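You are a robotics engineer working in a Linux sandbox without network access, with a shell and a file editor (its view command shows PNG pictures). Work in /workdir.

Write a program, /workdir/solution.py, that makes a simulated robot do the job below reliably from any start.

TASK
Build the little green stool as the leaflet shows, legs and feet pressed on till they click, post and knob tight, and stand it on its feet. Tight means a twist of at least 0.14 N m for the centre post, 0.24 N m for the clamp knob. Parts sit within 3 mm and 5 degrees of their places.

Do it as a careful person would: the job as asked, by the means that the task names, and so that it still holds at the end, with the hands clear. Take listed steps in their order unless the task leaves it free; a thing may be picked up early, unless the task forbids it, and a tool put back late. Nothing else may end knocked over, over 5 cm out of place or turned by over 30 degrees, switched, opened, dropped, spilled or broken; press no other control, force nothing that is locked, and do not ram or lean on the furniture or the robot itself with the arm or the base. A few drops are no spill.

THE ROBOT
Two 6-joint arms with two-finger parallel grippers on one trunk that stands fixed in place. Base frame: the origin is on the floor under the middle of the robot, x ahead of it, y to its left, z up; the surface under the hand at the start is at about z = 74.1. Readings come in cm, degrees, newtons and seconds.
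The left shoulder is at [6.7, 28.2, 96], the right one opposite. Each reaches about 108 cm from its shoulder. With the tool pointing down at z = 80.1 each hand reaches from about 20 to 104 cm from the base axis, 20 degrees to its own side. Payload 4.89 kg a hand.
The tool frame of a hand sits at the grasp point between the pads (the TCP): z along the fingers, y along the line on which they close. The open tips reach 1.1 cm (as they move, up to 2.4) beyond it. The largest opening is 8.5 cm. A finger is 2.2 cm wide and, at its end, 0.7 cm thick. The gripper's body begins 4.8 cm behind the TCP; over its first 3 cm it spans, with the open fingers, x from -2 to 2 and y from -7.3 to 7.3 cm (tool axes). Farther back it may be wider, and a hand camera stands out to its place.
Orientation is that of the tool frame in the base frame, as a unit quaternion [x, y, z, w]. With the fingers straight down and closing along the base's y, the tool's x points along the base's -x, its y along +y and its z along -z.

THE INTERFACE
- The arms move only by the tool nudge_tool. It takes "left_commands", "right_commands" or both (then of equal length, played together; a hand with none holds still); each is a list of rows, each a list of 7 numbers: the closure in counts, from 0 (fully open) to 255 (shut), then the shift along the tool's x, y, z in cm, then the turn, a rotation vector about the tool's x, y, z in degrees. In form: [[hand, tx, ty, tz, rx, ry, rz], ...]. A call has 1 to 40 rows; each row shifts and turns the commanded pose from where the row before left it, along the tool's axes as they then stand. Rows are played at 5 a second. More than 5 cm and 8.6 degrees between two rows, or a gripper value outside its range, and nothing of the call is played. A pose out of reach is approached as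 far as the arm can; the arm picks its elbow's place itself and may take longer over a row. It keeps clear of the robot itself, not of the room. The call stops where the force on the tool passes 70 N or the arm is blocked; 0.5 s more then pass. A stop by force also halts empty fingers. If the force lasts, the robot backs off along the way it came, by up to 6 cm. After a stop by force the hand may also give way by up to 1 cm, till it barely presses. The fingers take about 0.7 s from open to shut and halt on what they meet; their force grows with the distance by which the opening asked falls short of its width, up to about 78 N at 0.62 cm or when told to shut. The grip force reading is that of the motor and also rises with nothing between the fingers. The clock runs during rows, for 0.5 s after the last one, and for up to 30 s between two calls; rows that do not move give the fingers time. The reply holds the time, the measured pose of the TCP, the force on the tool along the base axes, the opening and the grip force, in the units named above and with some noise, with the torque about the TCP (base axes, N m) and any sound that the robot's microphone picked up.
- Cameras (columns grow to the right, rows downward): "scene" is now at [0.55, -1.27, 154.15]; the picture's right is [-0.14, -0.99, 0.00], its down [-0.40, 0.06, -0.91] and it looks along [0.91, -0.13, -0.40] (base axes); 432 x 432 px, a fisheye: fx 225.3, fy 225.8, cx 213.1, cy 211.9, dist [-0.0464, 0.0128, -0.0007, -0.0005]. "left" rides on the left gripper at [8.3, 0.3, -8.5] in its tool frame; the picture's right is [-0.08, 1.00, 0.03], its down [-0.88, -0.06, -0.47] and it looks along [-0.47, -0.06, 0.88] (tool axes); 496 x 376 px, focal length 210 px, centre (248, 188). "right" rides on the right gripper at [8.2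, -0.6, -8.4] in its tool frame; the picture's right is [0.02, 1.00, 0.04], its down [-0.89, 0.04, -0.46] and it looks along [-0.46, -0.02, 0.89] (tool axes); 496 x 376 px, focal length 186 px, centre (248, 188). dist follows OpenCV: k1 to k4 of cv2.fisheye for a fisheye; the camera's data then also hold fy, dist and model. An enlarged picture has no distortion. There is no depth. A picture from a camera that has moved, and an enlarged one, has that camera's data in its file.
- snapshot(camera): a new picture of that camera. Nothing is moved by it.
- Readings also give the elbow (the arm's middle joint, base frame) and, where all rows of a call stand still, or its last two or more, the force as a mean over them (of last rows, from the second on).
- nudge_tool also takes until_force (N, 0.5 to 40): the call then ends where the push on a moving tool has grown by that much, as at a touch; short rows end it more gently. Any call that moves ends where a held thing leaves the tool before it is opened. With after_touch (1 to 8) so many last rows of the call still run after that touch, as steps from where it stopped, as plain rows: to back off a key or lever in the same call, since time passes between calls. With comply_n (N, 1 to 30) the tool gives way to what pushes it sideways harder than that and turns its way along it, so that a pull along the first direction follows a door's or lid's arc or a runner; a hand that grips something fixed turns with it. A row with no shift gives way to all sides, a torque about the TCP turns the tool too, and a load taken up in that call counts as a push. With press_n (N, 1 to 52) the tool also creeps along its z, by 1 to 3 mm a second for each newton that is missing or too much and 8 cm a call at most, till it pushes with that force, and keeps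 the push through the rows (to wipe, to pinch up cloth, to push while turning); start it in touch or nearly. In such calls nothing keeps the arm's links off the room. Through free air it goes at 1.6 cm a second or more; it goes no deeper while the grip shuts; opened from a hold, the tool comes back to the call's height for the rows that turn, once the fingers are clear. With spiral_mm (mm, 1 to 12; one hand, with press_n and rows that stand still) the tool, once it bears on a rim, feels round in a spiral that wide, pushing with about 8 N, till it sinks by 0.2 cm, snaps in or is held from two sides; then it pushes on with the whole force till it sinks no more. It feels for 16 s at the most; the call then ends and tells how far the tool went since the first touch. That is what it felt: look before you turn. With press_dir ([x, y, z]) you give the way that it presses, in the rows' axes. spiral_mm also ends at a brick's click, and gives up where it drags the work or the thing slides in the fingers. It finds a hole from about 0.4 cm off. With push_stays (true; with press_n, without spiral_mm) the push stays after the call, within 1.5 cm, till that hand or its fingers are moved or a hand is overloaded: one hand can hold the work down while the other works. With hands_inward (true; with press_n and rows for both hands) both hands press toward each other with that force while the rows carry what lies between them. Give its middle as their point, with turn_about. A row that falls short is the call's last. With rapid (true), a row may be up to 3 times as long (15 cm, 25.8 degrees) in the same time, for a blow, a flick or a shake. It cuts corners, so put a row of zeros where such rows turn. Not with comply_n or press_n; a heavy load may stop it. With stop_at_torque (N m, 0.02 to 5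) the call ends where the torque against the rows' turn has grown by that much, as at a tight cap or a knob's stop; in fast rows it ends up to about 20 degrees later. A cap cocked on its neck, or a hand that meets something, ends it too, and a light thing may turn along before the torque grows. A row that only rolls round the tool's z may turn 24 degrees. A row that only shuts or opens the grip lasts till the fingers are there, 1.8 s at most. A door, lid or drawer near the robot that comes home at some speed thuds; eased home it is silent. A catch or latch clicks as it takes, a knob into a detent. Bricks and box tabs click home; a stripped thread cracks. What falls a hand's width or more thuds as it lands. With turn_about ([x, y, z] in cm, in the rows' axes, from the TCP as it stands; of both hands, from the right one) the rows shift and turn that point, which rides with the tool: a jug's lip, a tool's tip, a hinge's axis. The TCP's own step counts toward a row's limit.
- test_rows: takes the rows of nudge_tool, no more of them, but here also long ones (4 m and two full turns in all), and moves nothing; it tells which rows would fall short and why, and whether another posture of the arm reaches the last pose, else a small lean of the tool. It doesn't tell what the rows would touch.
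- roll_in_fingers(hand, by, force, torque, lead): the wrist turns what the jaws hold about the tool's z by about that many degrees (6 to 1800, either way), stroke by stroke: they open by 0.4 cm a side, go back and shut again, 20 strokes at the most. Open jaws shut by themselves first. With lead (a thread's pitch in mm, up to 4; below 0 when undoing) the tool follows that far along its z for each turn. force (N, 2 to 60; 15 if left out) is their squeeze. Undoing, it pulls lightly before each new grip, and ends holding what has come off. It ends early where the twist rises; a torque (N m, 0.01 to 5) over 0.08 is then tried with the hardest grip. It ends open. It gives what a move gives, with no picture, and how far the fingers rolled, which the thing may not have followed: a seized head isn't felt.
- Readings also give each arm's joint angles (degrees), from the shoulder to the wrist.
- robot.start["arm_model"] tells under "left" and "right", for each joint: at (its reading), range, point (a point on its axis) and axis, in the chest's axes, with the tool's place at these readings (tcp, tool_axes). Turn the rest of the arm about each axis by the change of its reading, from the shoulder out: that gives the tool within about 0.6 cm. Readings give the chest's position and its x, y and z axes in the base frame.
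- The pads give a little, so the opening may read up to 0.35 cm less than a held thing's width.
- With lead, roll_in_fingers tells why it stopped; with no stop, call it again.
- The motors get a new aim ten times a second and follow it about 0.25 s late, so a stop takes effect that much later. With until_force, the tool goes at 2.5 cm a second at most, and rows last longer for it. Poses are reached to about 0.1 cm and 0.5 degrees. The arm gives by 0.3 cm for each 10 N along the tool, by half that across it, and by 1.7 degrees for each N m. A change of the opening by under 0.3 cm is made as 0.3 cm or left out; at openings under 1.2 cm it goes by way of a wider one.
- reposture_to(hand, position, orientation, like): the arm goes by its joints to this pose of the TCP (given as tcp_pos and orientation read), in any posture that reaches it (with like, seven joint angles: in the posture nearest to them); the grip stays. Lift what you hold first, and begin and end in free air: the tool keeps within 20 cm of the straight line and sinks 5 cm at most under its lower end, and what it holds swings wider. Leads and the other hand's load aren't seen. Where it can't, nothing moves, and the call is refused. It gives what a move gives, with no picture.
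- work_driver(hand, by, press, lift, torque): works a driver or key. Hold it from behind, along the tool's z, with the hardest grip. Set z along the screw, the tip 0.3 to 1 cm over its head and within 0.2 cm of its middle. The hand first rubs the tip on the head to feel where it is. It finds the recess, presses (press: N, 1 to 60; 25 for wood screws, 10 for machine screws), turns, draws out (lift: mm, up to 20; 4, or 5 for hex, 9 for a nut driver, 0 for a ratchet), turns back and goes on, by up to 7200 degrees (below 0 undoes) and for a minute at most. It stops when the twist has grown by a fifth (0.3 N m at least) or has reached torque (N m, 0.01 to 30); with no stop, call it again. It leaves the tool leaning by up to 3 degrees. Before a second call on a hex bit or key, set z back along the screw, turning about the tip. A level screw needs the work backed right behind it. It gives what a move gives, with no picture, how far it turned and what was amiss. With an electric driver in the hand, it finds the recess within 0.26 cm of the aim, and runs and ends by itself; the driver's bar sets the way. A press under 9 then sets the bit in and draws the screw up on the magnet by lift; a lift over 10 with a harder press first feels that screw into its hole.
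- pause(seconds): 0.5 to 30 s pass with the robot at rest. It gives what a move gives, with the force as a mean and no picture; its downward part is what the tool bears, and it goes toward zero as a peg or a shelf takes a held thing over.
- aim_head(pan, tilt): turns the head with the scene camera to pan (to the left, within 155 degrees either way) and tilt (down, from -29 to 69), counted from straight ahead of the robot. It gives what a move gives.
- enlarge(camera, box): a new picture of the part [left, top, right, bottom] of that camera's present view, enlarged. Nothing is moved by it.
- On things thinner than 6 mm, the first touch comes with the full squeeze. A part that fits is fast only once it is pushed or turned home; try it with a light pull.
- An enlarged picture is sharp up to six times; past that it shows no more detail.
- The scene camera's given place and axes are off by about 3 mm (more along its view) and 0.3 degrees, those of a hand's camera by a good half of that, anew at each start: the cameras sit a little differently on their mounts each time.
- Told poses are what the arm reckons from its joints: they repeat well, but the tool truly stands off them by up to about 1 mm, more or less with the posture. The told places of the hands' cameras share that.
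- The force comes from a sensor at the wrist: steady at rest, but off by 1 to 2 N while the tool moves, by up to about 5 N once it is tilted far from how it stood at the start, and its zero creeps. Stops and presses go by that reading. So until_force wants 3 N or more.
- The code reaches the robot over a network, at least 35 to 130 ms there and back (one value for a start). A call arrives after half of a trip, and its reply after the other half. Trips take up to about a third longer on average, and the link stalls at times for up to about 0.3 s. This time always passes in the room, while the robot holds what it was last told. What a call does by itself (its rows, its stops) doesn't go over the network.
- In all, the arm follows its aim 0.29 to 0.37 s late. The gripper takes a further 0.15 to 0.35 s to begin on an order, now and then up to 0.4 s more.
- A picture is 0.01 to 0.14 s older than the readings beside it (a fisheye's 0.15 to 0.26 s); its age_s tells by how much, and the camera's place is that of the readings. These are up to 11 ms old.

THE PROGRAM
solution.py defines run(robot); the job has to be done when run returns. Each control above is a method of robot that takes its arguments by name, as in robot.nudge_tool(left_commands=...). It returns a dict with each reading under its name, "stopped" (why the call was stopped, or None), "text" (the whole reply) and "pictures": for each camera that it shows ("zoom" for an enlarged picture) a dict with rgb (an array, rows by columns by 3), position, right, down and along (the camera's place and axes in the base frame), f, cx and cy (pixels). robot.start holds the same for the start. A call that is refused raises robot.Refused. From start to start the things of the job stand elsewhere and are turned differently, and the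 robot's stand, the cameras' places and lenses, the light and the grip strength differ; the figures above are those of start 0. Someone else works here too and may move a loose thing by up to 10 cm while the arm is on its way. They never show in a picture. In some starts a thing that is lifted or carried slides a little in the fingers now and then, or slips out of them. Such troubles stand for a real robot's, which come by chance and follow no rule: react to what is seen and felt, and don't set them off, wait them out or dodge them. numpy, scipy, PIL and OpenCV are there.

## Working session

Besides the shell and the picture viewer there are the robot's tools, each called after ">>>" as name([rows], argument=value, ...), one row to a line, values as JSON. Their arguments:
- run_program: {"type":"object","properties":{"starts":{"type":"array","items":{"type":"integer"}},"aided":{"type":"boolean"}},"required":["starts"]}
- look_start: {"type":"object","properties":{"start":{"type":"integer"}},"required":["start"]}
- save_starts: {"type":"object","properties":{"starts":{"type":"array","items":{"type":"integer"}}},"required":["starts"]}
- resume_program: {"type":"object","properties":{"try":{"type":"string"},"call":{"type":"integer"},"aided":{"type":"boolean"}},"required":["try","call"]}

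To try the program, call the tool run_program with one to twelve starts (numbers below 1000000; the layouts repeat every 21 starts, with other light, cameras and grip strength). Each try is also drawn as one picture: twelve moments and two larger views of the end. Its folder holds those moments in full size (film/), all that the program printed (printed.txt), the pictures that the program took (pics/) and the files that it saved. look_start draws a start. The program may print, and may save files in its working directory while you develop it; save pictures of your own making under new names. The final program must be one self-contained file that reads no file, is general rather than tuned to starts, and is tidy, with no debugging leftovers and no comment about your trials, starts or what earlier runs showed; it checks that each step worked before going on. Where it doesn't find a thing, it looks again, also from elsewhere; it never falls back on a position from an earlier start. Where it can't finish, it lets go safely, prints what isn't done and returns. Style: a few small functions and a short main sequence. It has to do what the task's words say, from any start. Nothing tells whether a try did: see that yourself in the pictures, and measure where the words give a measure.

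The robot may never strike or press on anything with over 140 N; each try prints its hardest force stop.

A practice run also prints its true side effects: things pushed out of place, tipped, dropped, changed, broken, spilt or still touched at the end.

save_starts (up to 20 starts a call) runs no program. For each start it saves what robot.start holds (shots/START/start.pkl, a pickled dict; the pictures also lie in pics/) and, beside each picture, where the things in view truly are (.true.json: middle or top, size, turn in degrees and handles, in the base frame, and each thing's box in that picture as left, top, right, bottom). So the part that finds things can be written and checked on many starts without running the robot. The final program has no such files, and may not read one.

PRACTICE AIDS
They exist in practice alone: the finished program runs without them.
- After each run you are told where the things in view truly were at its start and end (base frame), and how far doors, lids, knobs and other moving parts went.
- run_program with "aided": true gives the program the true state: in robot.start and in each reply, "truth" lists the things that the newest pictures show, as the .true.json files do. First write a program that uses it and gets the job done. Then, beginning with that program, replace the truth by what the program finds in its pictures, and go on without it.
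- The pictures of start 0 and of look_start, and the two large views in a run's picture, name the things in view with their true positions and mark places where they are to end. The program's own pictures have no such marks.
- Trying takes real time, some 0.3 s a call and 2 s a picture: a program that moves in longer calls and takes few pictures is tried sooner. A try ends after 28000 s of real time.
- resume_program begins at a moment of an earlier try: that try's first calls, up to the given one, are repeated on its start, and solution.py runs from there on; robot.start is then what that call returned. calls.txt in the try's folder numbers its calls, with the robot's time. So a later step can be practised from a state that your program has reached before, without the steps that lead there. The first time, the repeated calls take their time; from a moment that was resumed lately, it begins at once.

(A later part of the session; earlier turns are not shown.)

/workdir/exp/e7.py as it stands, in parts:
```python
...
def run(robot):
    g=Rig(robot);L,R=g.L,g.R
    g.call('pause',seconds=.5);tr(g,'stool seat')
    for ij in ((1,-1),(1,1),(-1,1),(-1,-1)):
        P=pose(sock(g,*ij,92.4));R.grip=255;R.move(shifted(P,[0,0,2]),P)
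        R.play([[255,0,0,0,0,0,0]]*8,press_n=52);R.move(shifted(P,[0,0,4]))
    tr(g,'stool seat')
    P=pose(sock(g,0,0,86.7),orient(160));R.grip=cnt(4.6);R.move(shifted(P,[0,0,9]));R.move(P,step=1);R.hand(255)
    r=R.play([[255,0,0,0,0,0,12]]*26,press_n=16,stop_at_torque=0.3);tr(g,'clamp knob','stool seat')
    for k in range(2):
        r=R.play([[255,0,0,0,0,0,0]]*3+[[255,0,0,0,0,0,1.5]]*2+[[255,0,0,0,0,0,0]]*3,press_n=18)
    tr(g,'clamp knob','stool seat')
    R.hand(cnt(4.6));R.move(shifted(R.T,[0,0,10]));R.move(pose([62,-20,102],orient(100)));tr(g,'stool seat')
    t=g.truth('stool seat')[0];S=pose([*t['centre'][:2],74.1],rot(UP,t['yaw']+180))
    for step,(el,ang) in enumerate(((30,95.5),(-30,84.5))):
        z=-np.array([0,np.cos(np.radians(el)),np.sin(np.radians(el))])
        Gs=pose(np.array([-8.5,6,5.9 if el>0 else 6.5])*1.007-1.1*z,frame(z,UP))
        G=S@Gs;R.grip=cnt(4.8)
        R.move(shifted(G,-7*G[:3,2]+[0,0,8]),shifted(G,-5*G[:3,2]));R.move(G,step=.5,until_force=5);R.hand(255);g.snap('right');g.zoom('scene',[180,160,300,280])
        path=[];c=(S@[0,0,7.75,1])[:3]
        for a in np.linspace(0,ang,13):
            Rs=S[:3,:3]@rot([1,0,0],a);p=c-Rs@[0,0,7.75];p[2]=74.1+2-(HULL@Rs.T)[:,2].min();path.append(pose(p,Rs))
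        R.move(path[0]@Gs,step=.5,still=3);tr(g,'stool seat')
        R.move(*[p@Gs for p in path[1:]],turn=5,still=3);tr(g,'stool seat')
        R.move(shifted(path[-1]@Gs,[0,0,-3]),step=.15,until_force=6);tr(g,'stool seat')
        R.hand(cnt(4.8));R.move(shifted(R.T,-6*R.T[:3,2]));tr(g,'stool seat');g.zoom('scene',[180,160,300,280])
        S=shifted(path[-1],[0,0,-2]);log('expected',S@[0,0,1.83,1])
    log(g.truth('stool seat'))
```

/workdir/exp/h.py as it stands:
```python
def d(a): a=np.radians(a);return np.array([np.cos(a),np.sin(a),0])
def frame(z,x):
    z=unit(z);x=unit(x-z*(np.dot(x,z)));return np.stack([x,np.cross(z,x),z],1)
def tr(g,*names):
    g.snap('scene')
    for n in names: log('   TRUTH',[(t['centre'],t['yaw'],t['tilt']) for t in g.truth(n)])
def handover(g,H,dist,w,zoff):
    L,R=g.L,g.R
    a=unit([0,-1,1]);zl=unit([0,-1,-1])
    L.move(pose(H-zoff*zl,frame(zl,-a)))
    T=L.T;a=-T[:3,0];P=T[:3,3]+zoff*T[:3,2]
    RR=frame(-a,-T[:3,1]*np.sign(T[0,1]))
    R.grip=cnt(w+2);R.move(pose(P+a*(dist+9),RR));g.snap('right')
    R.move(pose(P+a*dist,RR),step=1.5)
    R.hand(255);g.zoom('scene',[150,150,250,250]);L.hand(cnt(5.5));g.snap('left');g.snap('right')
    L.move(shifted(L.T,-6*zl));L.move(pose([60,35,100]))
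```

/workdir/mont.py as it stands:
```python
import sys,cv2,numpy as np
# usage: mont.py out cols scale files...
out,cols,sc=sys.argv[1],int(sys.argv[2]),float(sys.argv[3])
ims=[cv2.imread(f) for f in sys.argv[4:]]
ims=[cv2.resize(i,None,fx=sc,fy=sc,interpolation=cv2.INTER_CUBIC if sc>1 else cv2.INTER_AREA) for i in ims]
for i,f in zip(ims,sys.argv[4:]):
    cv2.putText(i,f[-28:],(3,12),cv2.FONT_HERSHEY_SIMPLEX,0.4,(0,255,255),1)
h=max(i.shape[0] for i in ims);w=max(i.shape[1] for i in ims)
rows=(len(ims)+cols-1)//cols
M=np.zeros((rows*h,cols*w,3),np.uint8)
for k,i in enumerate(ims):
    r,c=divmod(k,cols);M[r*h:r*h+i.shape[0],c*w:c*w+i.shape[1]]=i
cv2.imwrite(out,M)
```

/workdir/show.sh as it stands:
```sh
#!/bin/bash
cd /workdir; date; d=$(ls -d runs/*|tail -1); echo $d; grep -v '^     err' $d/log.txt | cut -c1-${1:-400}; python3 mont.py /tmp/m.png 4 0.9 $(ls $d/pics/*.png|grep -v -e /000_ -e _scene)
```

View /tmp/m.png

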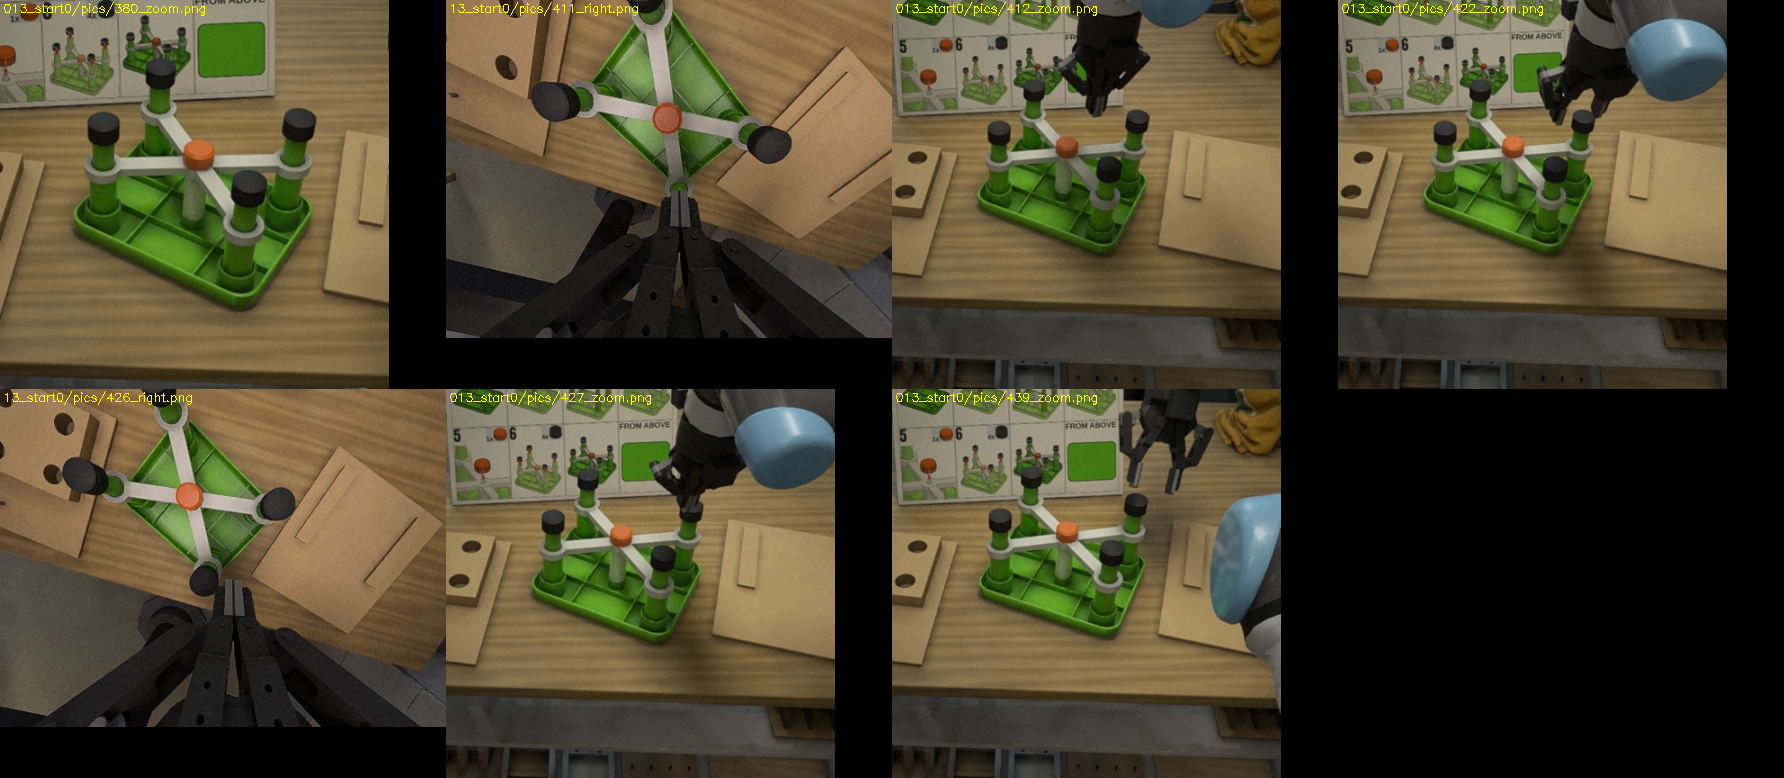

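```bash
cd /workdir; sed -i 's/R.move(pose(\[62,-20,102\],orient(100)))/R.move(pose([62,-20,102],orient(-30)),pose([62,-20,102],orient(100)))/' exp/e7.py; cat exp/base.py exp/h.py exp/e7.py > solution.py
```

```text
(no output)
```

>>> resume_program(try="runs/011_start0", call=329, aided=true)

```text
start 0: the program ran to its end; ended at 678 s after 57 calls; force stops 0; side effects: ks seat is still touched; picture: runs/014_start0/film.png
truly, at the start (base frame, cm): stool seat middle [76.5, -11.5, 75.9], turned -103.0 degrees; cross brace middle [76.2, -54.3, 75.8], turned -158.0 degrees; centre post middle [67.9, 19.6, 76.1], turned 19.0 degrees; stool leg middle [75.0, 31.5, 75.9], turned -14.0 degrees; stool leg middle [75.8, 13.9, 82.1], turned -60.0 degrees; stool leg middle [87.5, 30.8, 75.6], turned 179.0 degrees; stool leg middle [93.7, 18.9, 75.6], turned 81.0 degrees; clamp knob middle [63.4, 10.4, 75.8], turned -104.0 degrees; rubber foot middle [66.3, -30.0, 76.0], turned -119.0 degrees; rubber foot middle [61.8, -45.0, 76.0], turned 179.0 degrees; rubber foot middle [69.6, -35.2, 76.0], turned -117.0 degrees; rubber foot middle [74.2, -35.9, 76.0], turned 69.0 degrees; stool brace insert middle [76.8, -40.9, 74.8], turned -106.0 degrees; stool leg insert middle [76.1, 18.7, 75.6], turned -99.0 degrees
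truly, at the end (base frame, cm): stool seat middle [75.6, -11.1, 88.8], turned -120.0 degrees; cross brace middle [76.5, -11.6, 81.4], turned -120.0 degrees; centre post middle [76.2, -11.4, 84.2], turned -131.0 degrees; stool leg middle [66.9, -15.8, 82.1], turned 38.0 degrees; stool leg middle [85.7, -7.2, 83.7], turned 177.0 degrees; stool leg middle [77.1, -21.8, 83.7], turned 23.0 degrees; stool leg middle [75.5, -1.2, 82.1], turned -34.0 degrees; clamp knob middle [76.7, -11.7, 79.9], turned 142.0 degrees; rubber foot middle [67.7, -16.3, 75.4], turned -125.0 degrees; rubber foot middle [77.9, -22.3, 76.9], turned -59.0 degrees; rubber foot middle [86.5, -7.6, 76.9], turned -127.0 degrees; rubber foot middle [76.3, -1.6, 75.4], turned 47.0 degrees; stool brace insert middle [76.8, -40.9, 74.8], turned -106.0 degrees; stool leg insert middle [76.1, 18.8, 75.6], turned -99.0 degrees; stool leaflet middle [109.7, -2.6, 87.3], turned -86.0 degrees
```

```bash
cd /workdir; ./show.sh 230 | sed 's/nudge_tool right//' | tail -n +31
```

```text
   TRUTH [([77.6, -11.1, 75.9], -117.0, 0)]
28  {} t 633.0 [63.78, -13.6, 83.09] F [-2.9, -0.8, 1.1] M [0.12, -0.08, 0.26] op 4.87 0.1 []
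29  {'until_force': 5} t 635.8 [67.47, -15.6, 80.59] F [-3.3, -0.8, 1.1] M [0.08, -0.11, 0.28] op 4.87 0.2 []
30  {} t 637.3 [67.46, -15.57, 80.6] F [-2.7, -0.2, 1.1] M [0.08, -0.15, 0.27] op 3.04 77.5 []
33  {} t 639.6 [67.48, -15.54, 82.53] F [-2.5, -0.9, -6.1] M [-0.21, 0.53, 0.22] op 3.04 78.0 []
   TRUTH [([77.6, -11.1, 77.8], -117.0, 1)]
35  {} t 645.8 [73.25, -18.4, 91.68] F [1.5, -0.9, -7.4] M [-0.4, 0.39, -0.02] op 3.04 77.5 []
   TRUTH [([72.3, -8.4, 85.1], -117.0, 95)]
37  {'until_force': 6} t 650.0 [73.1, -18.43, 89.66] F [1.9, -0.3, -5.2] M [-0.25, 0.4, -0.02] op 3.04 77.7 ['stopped in row 18 (right hand): the force on the tool changed by as much as was asked']
   TRUTH [([72.2, -8.4, 83.2], -117.0, 96)]
39  {} t 651.4 [73.11, -18.38, 89.66] F [1.9, -0.6, -0.8] M [0.13, 0.31, 0.0] op 4.81 0.1 []
40  {} t 652.5 [76.2, -19.97, 94.57] F [1.5, -0.6, -1.0] M [0.12, 0.26, -0.01] op 4.81 0.1 []
   TRUTH [([72.2, -8.3, 83.2], -117.0, 96)]
expected [72.35 -8.42 83.15  1.  ]
43  {} t 655.6 [70.95, -17.25, 94.25] F [-2.2, -0.1, 1.4] M [0.04, -0.23, 0.07] op 4.81 0.0 []
44  {'until_force': 5} t 658.4 [72.72, -18.32, 89.72] F [-1.6, 0.0, 1.2] M [0.0, -0.16, 0.05] op 4.81 0.0 []
45  {} t 660.1 [72.72, -18.29, 89.74] F [-1.2, 0.9, 2.3] M [0.03, -0.18, 0.08] op 3.04 77.8 []
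48  {} t 662.4 [72.84, -18.25, 91.69] F [-2.0, -0.1, -5.9] M [-0.53, -0.07, 0.05] op 3.04 77.8 []
   TRUTH [([72.2, -8.4, 85.1], -117.0, 97)]
50  {} t 668.1 [79.19, -21.5, 89.69] F [2.1, -0.9, -8.2] M [-0.5, 0.2, 0.0] op 3.04 78.0 ['right hand out of reach, approached as far as the arm can: row 20 (row 20: joint 3 at its end (1 is at the shoulder); short
   TRUTH [([75.9, -10.2, 91.6], -117.0, 163)]
52  {'until_force': 6} t 675.7 [78.0, -22.11, 85.86] F [1.5, -1.3, -7.5] M [-0.36, 0.38, -0.04] op 3.04 77.8 ['stopped in row 35 (right hand): the force on the tool changed by as much as was asked']
   TRUTH [([75.3, -11.0, 89.1], -119.0, 171)]
54  {} t 677.3 [77.96, -22.07, 85.89] F [3.5, -2.7, -3.0] M [0.3, 0.49, -0.09] op 4.81 0.0 []
55  {} t 678.2 [78.0, -22.18, 85.94] F [2.8, -1.4, -3.7] M [0.23, 0.44, -0.06] op 4.81 0.1 ['right hand out of reach, approached as far as the arm can: row 1 (row 1: joint 3 at its end (1 is at the shoulder); short
   TRUTH [([75.6, -11.1, 88.8], -120.0, 172)]
expected [ 77.6  -11.1   87.88   1.  ]
[{'name': 'stool seat', 'centre': [75.6, -11.1, 88.8], 'size': [23.2, 18.1, 3.7], 'yaw': -120.0, 'tilt': 172, 'foot_top_z': [85.8, 91.8]}]
```

View /tmp/m.png

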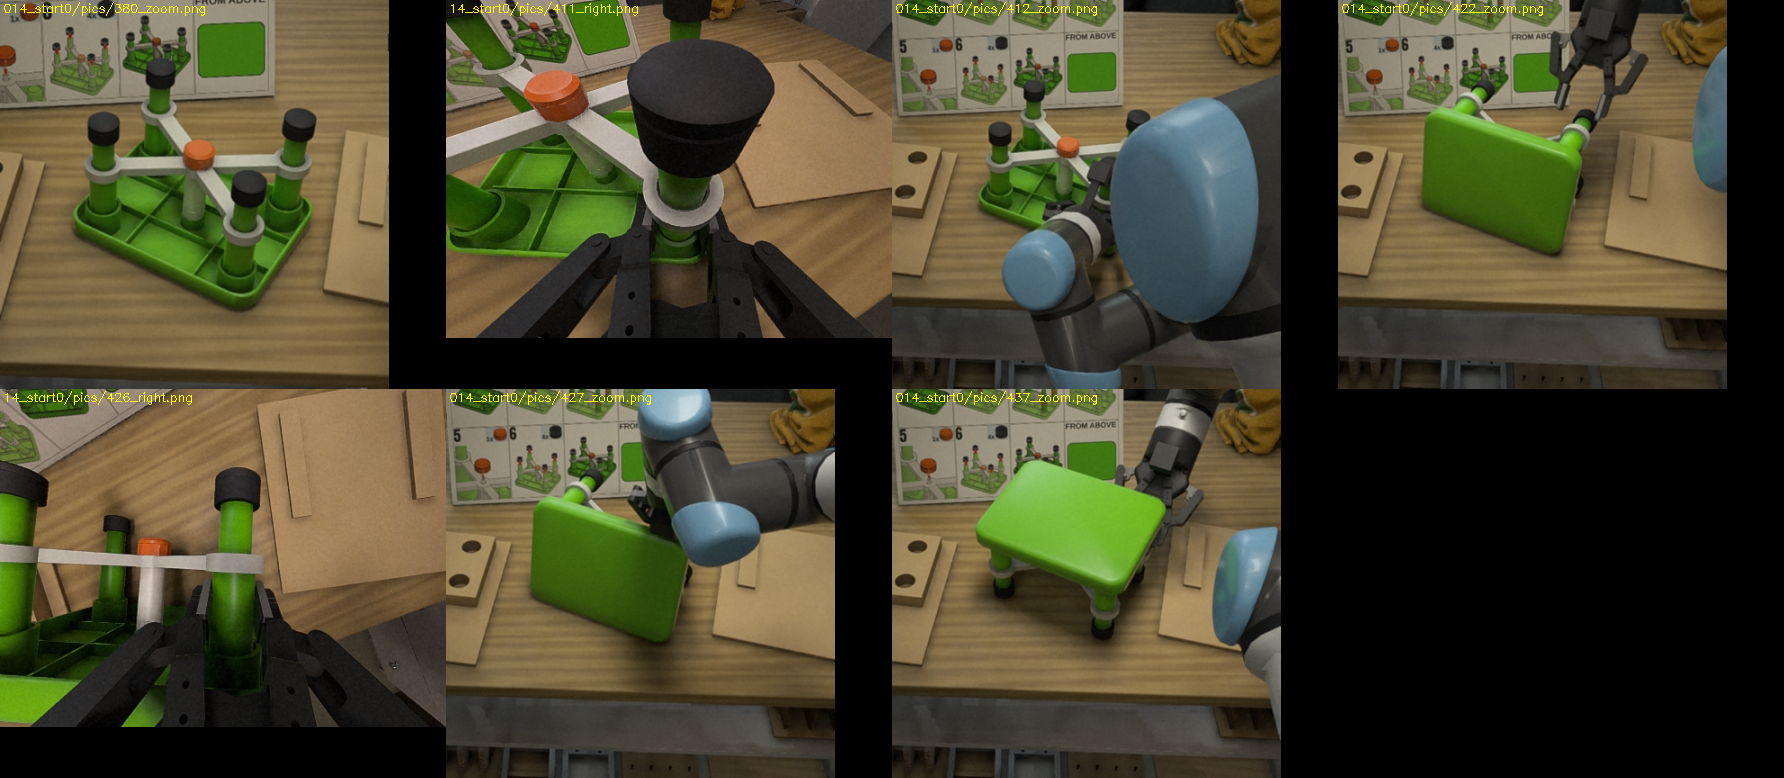

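```bash
cd /workdir && ls && cat dev.py && cat exp/base.py && cat exp/h.py && cat show.sh
```

```text
dev.py
exp
mont.py
ortho0.py
pics
runs
shots
show.sh
solution.py
src
start0
summ.py
summ.txt
import json,cv2,numpy as np
def load(f):
    f=f.replace('.png','').replace('.json','')
    p=json.load(open(f+'.json'))
    for k in('position','right','down','along','dist'):
        if k in p:p[k]=np.array(p[k])
    p['rgb']=cv2.imread(f+'.png')[:,:,::-1].copy();return p
def project(p,X):
    d=np.asarray(X)-p['position'];x,y,z=d@p['right'],d@p['down'],d@p['along']
    if p.get('model')=='fisheye':
        r=np.hypot(x,y)+1e-9;t=np.arctan2(r,z);k=p['dist']
        td=t*(1+k[0]*t**2+k[1]*t**4+k[2]*t**6+k[3]*t**8)
        return p['cx']+p['f']*td*x/r,p['cy']+p['fy']*td*y/r
    return p['cx']+p['f']*x/z,p['cy']+p['f']*y/z
def plane(p,c,ex,ey,w,h,S,grid=1,gain=1.6):
    a=np.arange(-w,w,1/S);b=np.arange(h,-h,-1/S)
    X=np.asarray(c)+a[None,:,None]*np.asarray(ex)+b[:,None,None]*np.asarray(ey)
    u,v=project(p,X)
    im=cv2.remap(p['rgb'][:,:,::-1].copy(),u.astype('f4'),v.astype('f4'),cv2.INTER_CUBIC)
    im=cv2.convertScaleAbs(im,alpha=gain)
    if grid:
        o=im.copy()
        for x in np.arange(-int(w),w,grid):
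            cv2.line(o,(int(round((x+w)*S)),0),(int(round((x+w)*S)),9999),(255,255,0),1);cv2.putText(o,f'{x:g}',(int((x+w)*S)+2,12),0,.4,(0,255,255))
        for y in np.arange(-int(h),h,grid):
            cv2.line(o,(0,int(round((h-y)*S))),(9999,int(round((h-y)*S))),(255,255,0),1);cv2.putText(o,f'{y:g}',(2,int((h-y)*S)-2),0,.4,(0,255,255))
        im=cv2.addWeighted(im,.55,o,.45,0)
    return im
def tile(ims,cols):
    h=max(i.shape[0] for i in ims);w=max(i.shape[1] for i in ims)
    rows=(len(ims)+cols-1)//cols
    M=np.zeros((rows*h,cols*w,3),np.uint8)
    for k,i in enumerate(ims):
        r,c=divmod(k,cols);M[r*h:r*h+i.shape[0],c*w:c*w+i.shape[1]]=i if i.ndim==3 else i[:,:,None]
    return M
def d(a): a=np.radians(a);return np.array([np.cos(a),np.sin(a),0])
import numpy as np, cv2, pickle, time
from scipy.spatial.transform import Rotation as Rot
UP=np.array([0,0,1.]);DOWN=np.diag([-1.,1,-1])
LOG=open('log.txt','w')
np.set_printoptions(precision=2,suppress=True,linewidth=200)
def log(*a): print(*a,file=LOG,flush=True)
def unit(v): v=np.asarray(v,float);return v/np.linalg.norm(v)
def rot(ax,deg): return Rot.from_rotvec(unit(ax)*np.radians(deg)).as_matrix()
def pose(p,R=DOWN):
    T=np.eye(4);T[:3,:3]=R;T[:3,3]=p;return T
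def shifted(T,d):
    T=T.copy();T[:3,3]+=d;return T
def orient(yaw=0,tilt=0,az=None):
    az=yaw if az is None else az
    return rot(rot(UP,az)@[0,-1,0],tilt)@rot(UP,yaw)@DOWN
def cnt(w): return float(np.clip(255*(1-w/8.5),0,255))
class Rig:
    def __init__(s,robot):
        s.robot=robot;s.state=dict(robot.start);s.L=Arm(s,'left');s.R=Arm(s,'right');s.n=0
    def call(s,name,**k):
        r=getattr(s.robot,name)(**k);s.state.update(r);s.n+=1
        extra=[l for l in r['text'].split('\n') if not l.startswith(('t:','left_','right_','left joints','right joints','chest','head pan'))]
        if name not in('snapshot','enlarge'):
            h=k.get('hand') or ('left' if 'left_commands' in k else 'right')
            log(s.n,name,h,{a:b for a,b in k.items() if 'commands' not in a and a!='hand'},'t',r.get('t'),r.get(h+'_tcp_pos'),'F',r.get(h+'_contact_force'),'M',r.get(h+'_moment'),'op',r.get(h+'_opening'),r.get(h+'_gripper_force'),[e[:150].split('; the commanded')[0] for e in extra])
        return r
    def snap(s,c): return s.call('snapshot',camera=c)['pictures'][c]
    def zoom(s,c,box): return s.call('enlarge',camera=c,box=[int(b) for b in box])['pictures']['zoom']
    def truth(s,name):
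        t=s.state['truth'];t=t['things'] if isinstance(t,dict) else t
        return [x for x in t if x['name']==name]
class Arm:
    def __init__(s,rig,name):
        s.rig=rig;s.name=name;s.grip=255 if rig.state.get(name+'_gripper_force',0)>10 else cnt(rig.state.get(name+'_opening',8.5))
    def get(s,k): return s.rig.state[s.name+'_'+k]
    @property
    def T(s): return pose(s.get('tcp_pos'),Rot.from_quat(s.get('orientation')).as_matrix())
    def rows(s,Ts,step=4,turn=8):
        rows=[];A=s.T
        for B in Ts:
            d=B[:3,3]-A[:3,3];rv=Rot.from_matrix(A[:3,:3].T@B[:3,:3]).as_rotvec()
            n=max(1,int(np.ceil(max(np.linalg.norm(d)/step,np.degrees(np.linalg.norm(rv))/turn))))
            for i in range(n):
                R=A[:3,:3]@Rot.from_rotvec(rv*i/n).as_matrix()
                rows.append([s.grip,*map(float,R.T@d/n),*map(float,np.degrees(rv)/n)])
            A=B
        return rows
    def play(s,rows,**k): return s.rig.call('nudge_tool',**{s.name+'_commands':rows},**k)
    def move(s,*Ts,step=4,turn=8,still=0,**k):
        rows=s.rows(Ts,step,turn)+[[s.grip,0,0,0,0,0,0]]*still
        for i in range(0,len(rows),40):
            r=s.play(rows[i:i+40],**k)
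            if r['stopped']:break
        B=Ts[-1];log('     err',s.T[:3,3]-B[:3,3],np.degrees(Rot.from_matrix(s.T[:3,:3]@B[:3,:3].T).as_rotvec()),s.get('joint angles'))
        return r
    def hand(s,c):
        s.grip=c;return s.play([[c,0,0,0,0,0,0]])
def d(a): a=np.radians(a);return np.array([np.cos(a),np.sin(a),0])
def frame(z,x):
    z=unit(z);x=unit(x-z*(np.dot(x,z)));return np.stack([x,np.cross(z,x),z],1)
def tr(g,*names):
    g.snap('scene')
    for n in names: log('   TRUTH',[(t['centre'],t['yaw'],t['tilt']) for t in g.truth(n)])
def handover(g,H,dist,w,zoff):
    L,R=g.L,g.R
    a=unit([0,-1,1]);zl=unit([0,-1,-1])
    L.move(pose(H-zoff*zl,frame(zl,-a)))
    T=L.T;a=-T[:3,0];P=T[:3,3]+zoff*T[:3,2]
    RR=frame(-a,-T[:3,1]*np.sign(T[0,1]))
    R.grip=cnt(w+2);R.move(pose(P+a*(dist+9),RR));g.snap('right')
    R.move(pose(P+a*dist,RR),step=1.5)
    R.hand(255);g.zoom('scene',[150,150,250,250]);L.hand(cnt(5.5));g.snap('left');g.snap('right')
    L.move(shifted(L.T,-6*zl));L.move(pose([60,35,100]))
#!/bin/bash
cd /workdir; date; d=$(ls -d runs/*|tail -1); echo $d; grep -v '^     err' $d/log.txt | cut -c1-${1:-400}; python3 mont.py /tmp/m.png 4 0.9 $(ls $d/pics/*.png|grep -v -e /000_ -e _scene)
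```

```bash
cd /workdir && cat summ.py && python3 summ.py 0 1 && cat exp/e7.py && ls runs
```

```text
import json,pickle,glob,sys
def things(s):
    th={}
    for f in glob.glob(f'shots/{s}/pics/*.true.json'):
        for t in json.load(open(f))['things']:
            th[(t['name'],tuple(t.get('centre',[])))]=t
    return [th[k] for k in sorted(th)]
if __name__=='__main__':
  for s in sys.argv[1:]:
    print('START',s)
    for t in things(s): print('   ',t['name'],t['centre'],t['size'][2],t.get('yaw'),t.get('tilt'))
START 0
    centre post [67.9, 19.6, 76.1] 9.0 19.0 90
    clamp knob [63.4, 10.4, 75.8] 1.8 -104.0 0
    cross brace [76.2, -54.3, 75.8] 1.2 -158.0 5
    rubber foot [61.8, -45.0, 76.0] 2.2 179.0 0
    rubber foot [66.3, -30.0, 76.0] 2.2 -119.0 0
    rubber foot [69.6, -35.2, 76.0] 2.2 -117.0 0
    rubber foot [74.2, -35.9, 76.0] 2.2 69.0 0
    stool brace insert [76.8, -40.9, 74.8] 1.4 -106.0 0
    stool leg [75.0, 31.5, 75.9] 14.5 -14.0 87
    stool leg [75.8, 13.9, 82.1] 14.5 -60.0 0
    stool leg [87.5, 30.8, 75.6] 14.5 179.0 90
    stool leg [93.7, 18.9, 75.6] 14.5 81.0 90
    stool leg insert [76.1, 18.7, 75.6] 3.1 -99.0 0
    stool seat [76.5, -11.5, 75.9] 3.7 -103.0 0
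START 1
    centre post [81.3, 10.5, 76.2] 8.9 -88.0 90
    clamp knob [73.6, -46.5, 75.9] 1.8 -45.0 0
    cross brace [92.9, -42.0, 75.9] 1.1 1.0 6
    rubber foot [65.1, -46.3, 75.8] 2.2 46.0 20
    rubber foot [70.0, -35.3, 76.0] 2.2 121.0 0
    rubber foot [75.5, 15.7, 76.1] 2.2 19.0 0
    rubber foot [95.7, -25.0, 75.3] 2.2 -21.0 0
    stool brace insert [79.6, -37.1, 74.8] 1.3 -86.0 0
    stool leg [71.1, 18.6, 76.5] 14.4 -34.0 90
    stool leg [71.1, 25.8, 76.5] 14.4 -47.0 90
    stool leg [91.9, 40.4, 75.7] 14.4 58.0 90
    stool leg [99.0, 30.7, 75.7] 14.4 -103.0 90
    stool seat [82.2, -6.9, 76.0] 3.6 -79.0 0
def sock(g,i,j,z):
    t=g.truth('stool seat')[0];y=t['yaw']
    return np.array([*t['centre'][:2],z])+1.007*(8.5*i*d(y)+6*j*d(y+90))
HULL=np.array([[8.5*i,y*j,z] for i in(-1,1) for j in (-1,1) for y,z in((8.4,0),(9,.6),(9,2.1),(7.7,15.5),(7.7,13.3))])*1.007
def run(robot):
    g=Rig(robot);L,R=g.L,g.R
    g.call('pause',seconds=.5);tr(g,'stool seat')
    for ij in ((1,-1),(1,1),(-1,1),(-1,-1)):
        P=pose(sock(g,*ij,92.4));R.grip=255;R.move(shifted(P,[0,0,2]),P)
        R.play([[255,0,0,0,0,0,0]]*8,press_n=52);R.move(shifted(P,[0,0,4]))
    tr(g,'stool seat')
    P=pose(sock(g,0,0,86.7),orient(160));R.grip=cnt(4.6);R.move(shifted(P,[0,0,9]));R.move(P,step=1);R.hand(255)
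    r=R.play([[255,0,0,0,0,0,12]]*26,press_n=16,stop_at_torque=0.3);tr(g,'clamp knob','stool seat')
    for k in range(2):
        r=R.play([[255,0,0,0,0,0,0]]*3+[[255,0,0,0,0,0,1.5]]*2+[[255,0,0,0,0,0,0]]*3,press_n=18)
    tr(g,'clamp knob','stool seat')
    R.hand(cnt(4.6));R.move(shifted(R.T,[0,0,10]));R.move(pose([62,-20,102],orient(-30)),pose([62,-20,102],orient(100)));tr(g,'stool seat')
    t=g.truth('stool seat')[0];S=pose([*t['centre'][:2],74.1],rot(UP,t['yaw']+180))
    for step,(el,ang) in enumerate(((30,95.5),(-30,84.5))):
        z=-np.array([0,np.cos(np.radians(el)),np.sin(np.radians(el))])
        Gs=pose(np.array([-8.5,6,5.9 if el>0 else 6.5])*1.007-1.1*z,frame(z,UP))
        G=S@Gs;R.grip=cnt(4.8)
        R.move(shifted(G,-7*G[:3,2]+[0,0,8]),shifted(G,-5*G[:3,2]));R.move(G,step=.5,until_force=5);R.hand(255);g.snap('right');g.zoom('scene',[180,160,300,280])
        path=[];c=(S@[0,0,7.75,1])[:3]
        for a in np.linspace(0,ang,13):
            Rs=S[:3,:3]@rot([1,0,0],a);p=c-Rs@[0,0,7.75];p[2]=74.1+2-(HULL@Rs.T)[:,2].min();path.append(pose(p,Rs))
        R.move(path[0]@Gs,step=.5,still=3);tr(g,'stool seat')
        R.move(*[p@Gs for p in path[1:]],turn=5,still=3);tr(g,'stool seat')
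        R.move(shifted(path[-1]@Gs,[0,0,-3]),step=.15,until_force=6);tr(g,'stool seat')
        R.hand(cnt(4.8));R.move(shifted(R.T,-6*R.T[:3,2]));tr(g,'stool seat');g.zoom('scene',[180,160,300,280])
        S=shifted(path[-1],[0,0,-2]);log('expected',S@[0,0,1.83,1])
    log(g.truth('stool seat'))
002_start1
003_start0
005_start1
005_start10
005_start11
005_start12
005_start2
005_start3
005_start4
005_start5
005_start6
005_start7
005_start8
005_start9
007_start0
008_start0
009_start0
010_start0
011_start0
012_start0
013_start0
014_start0
```

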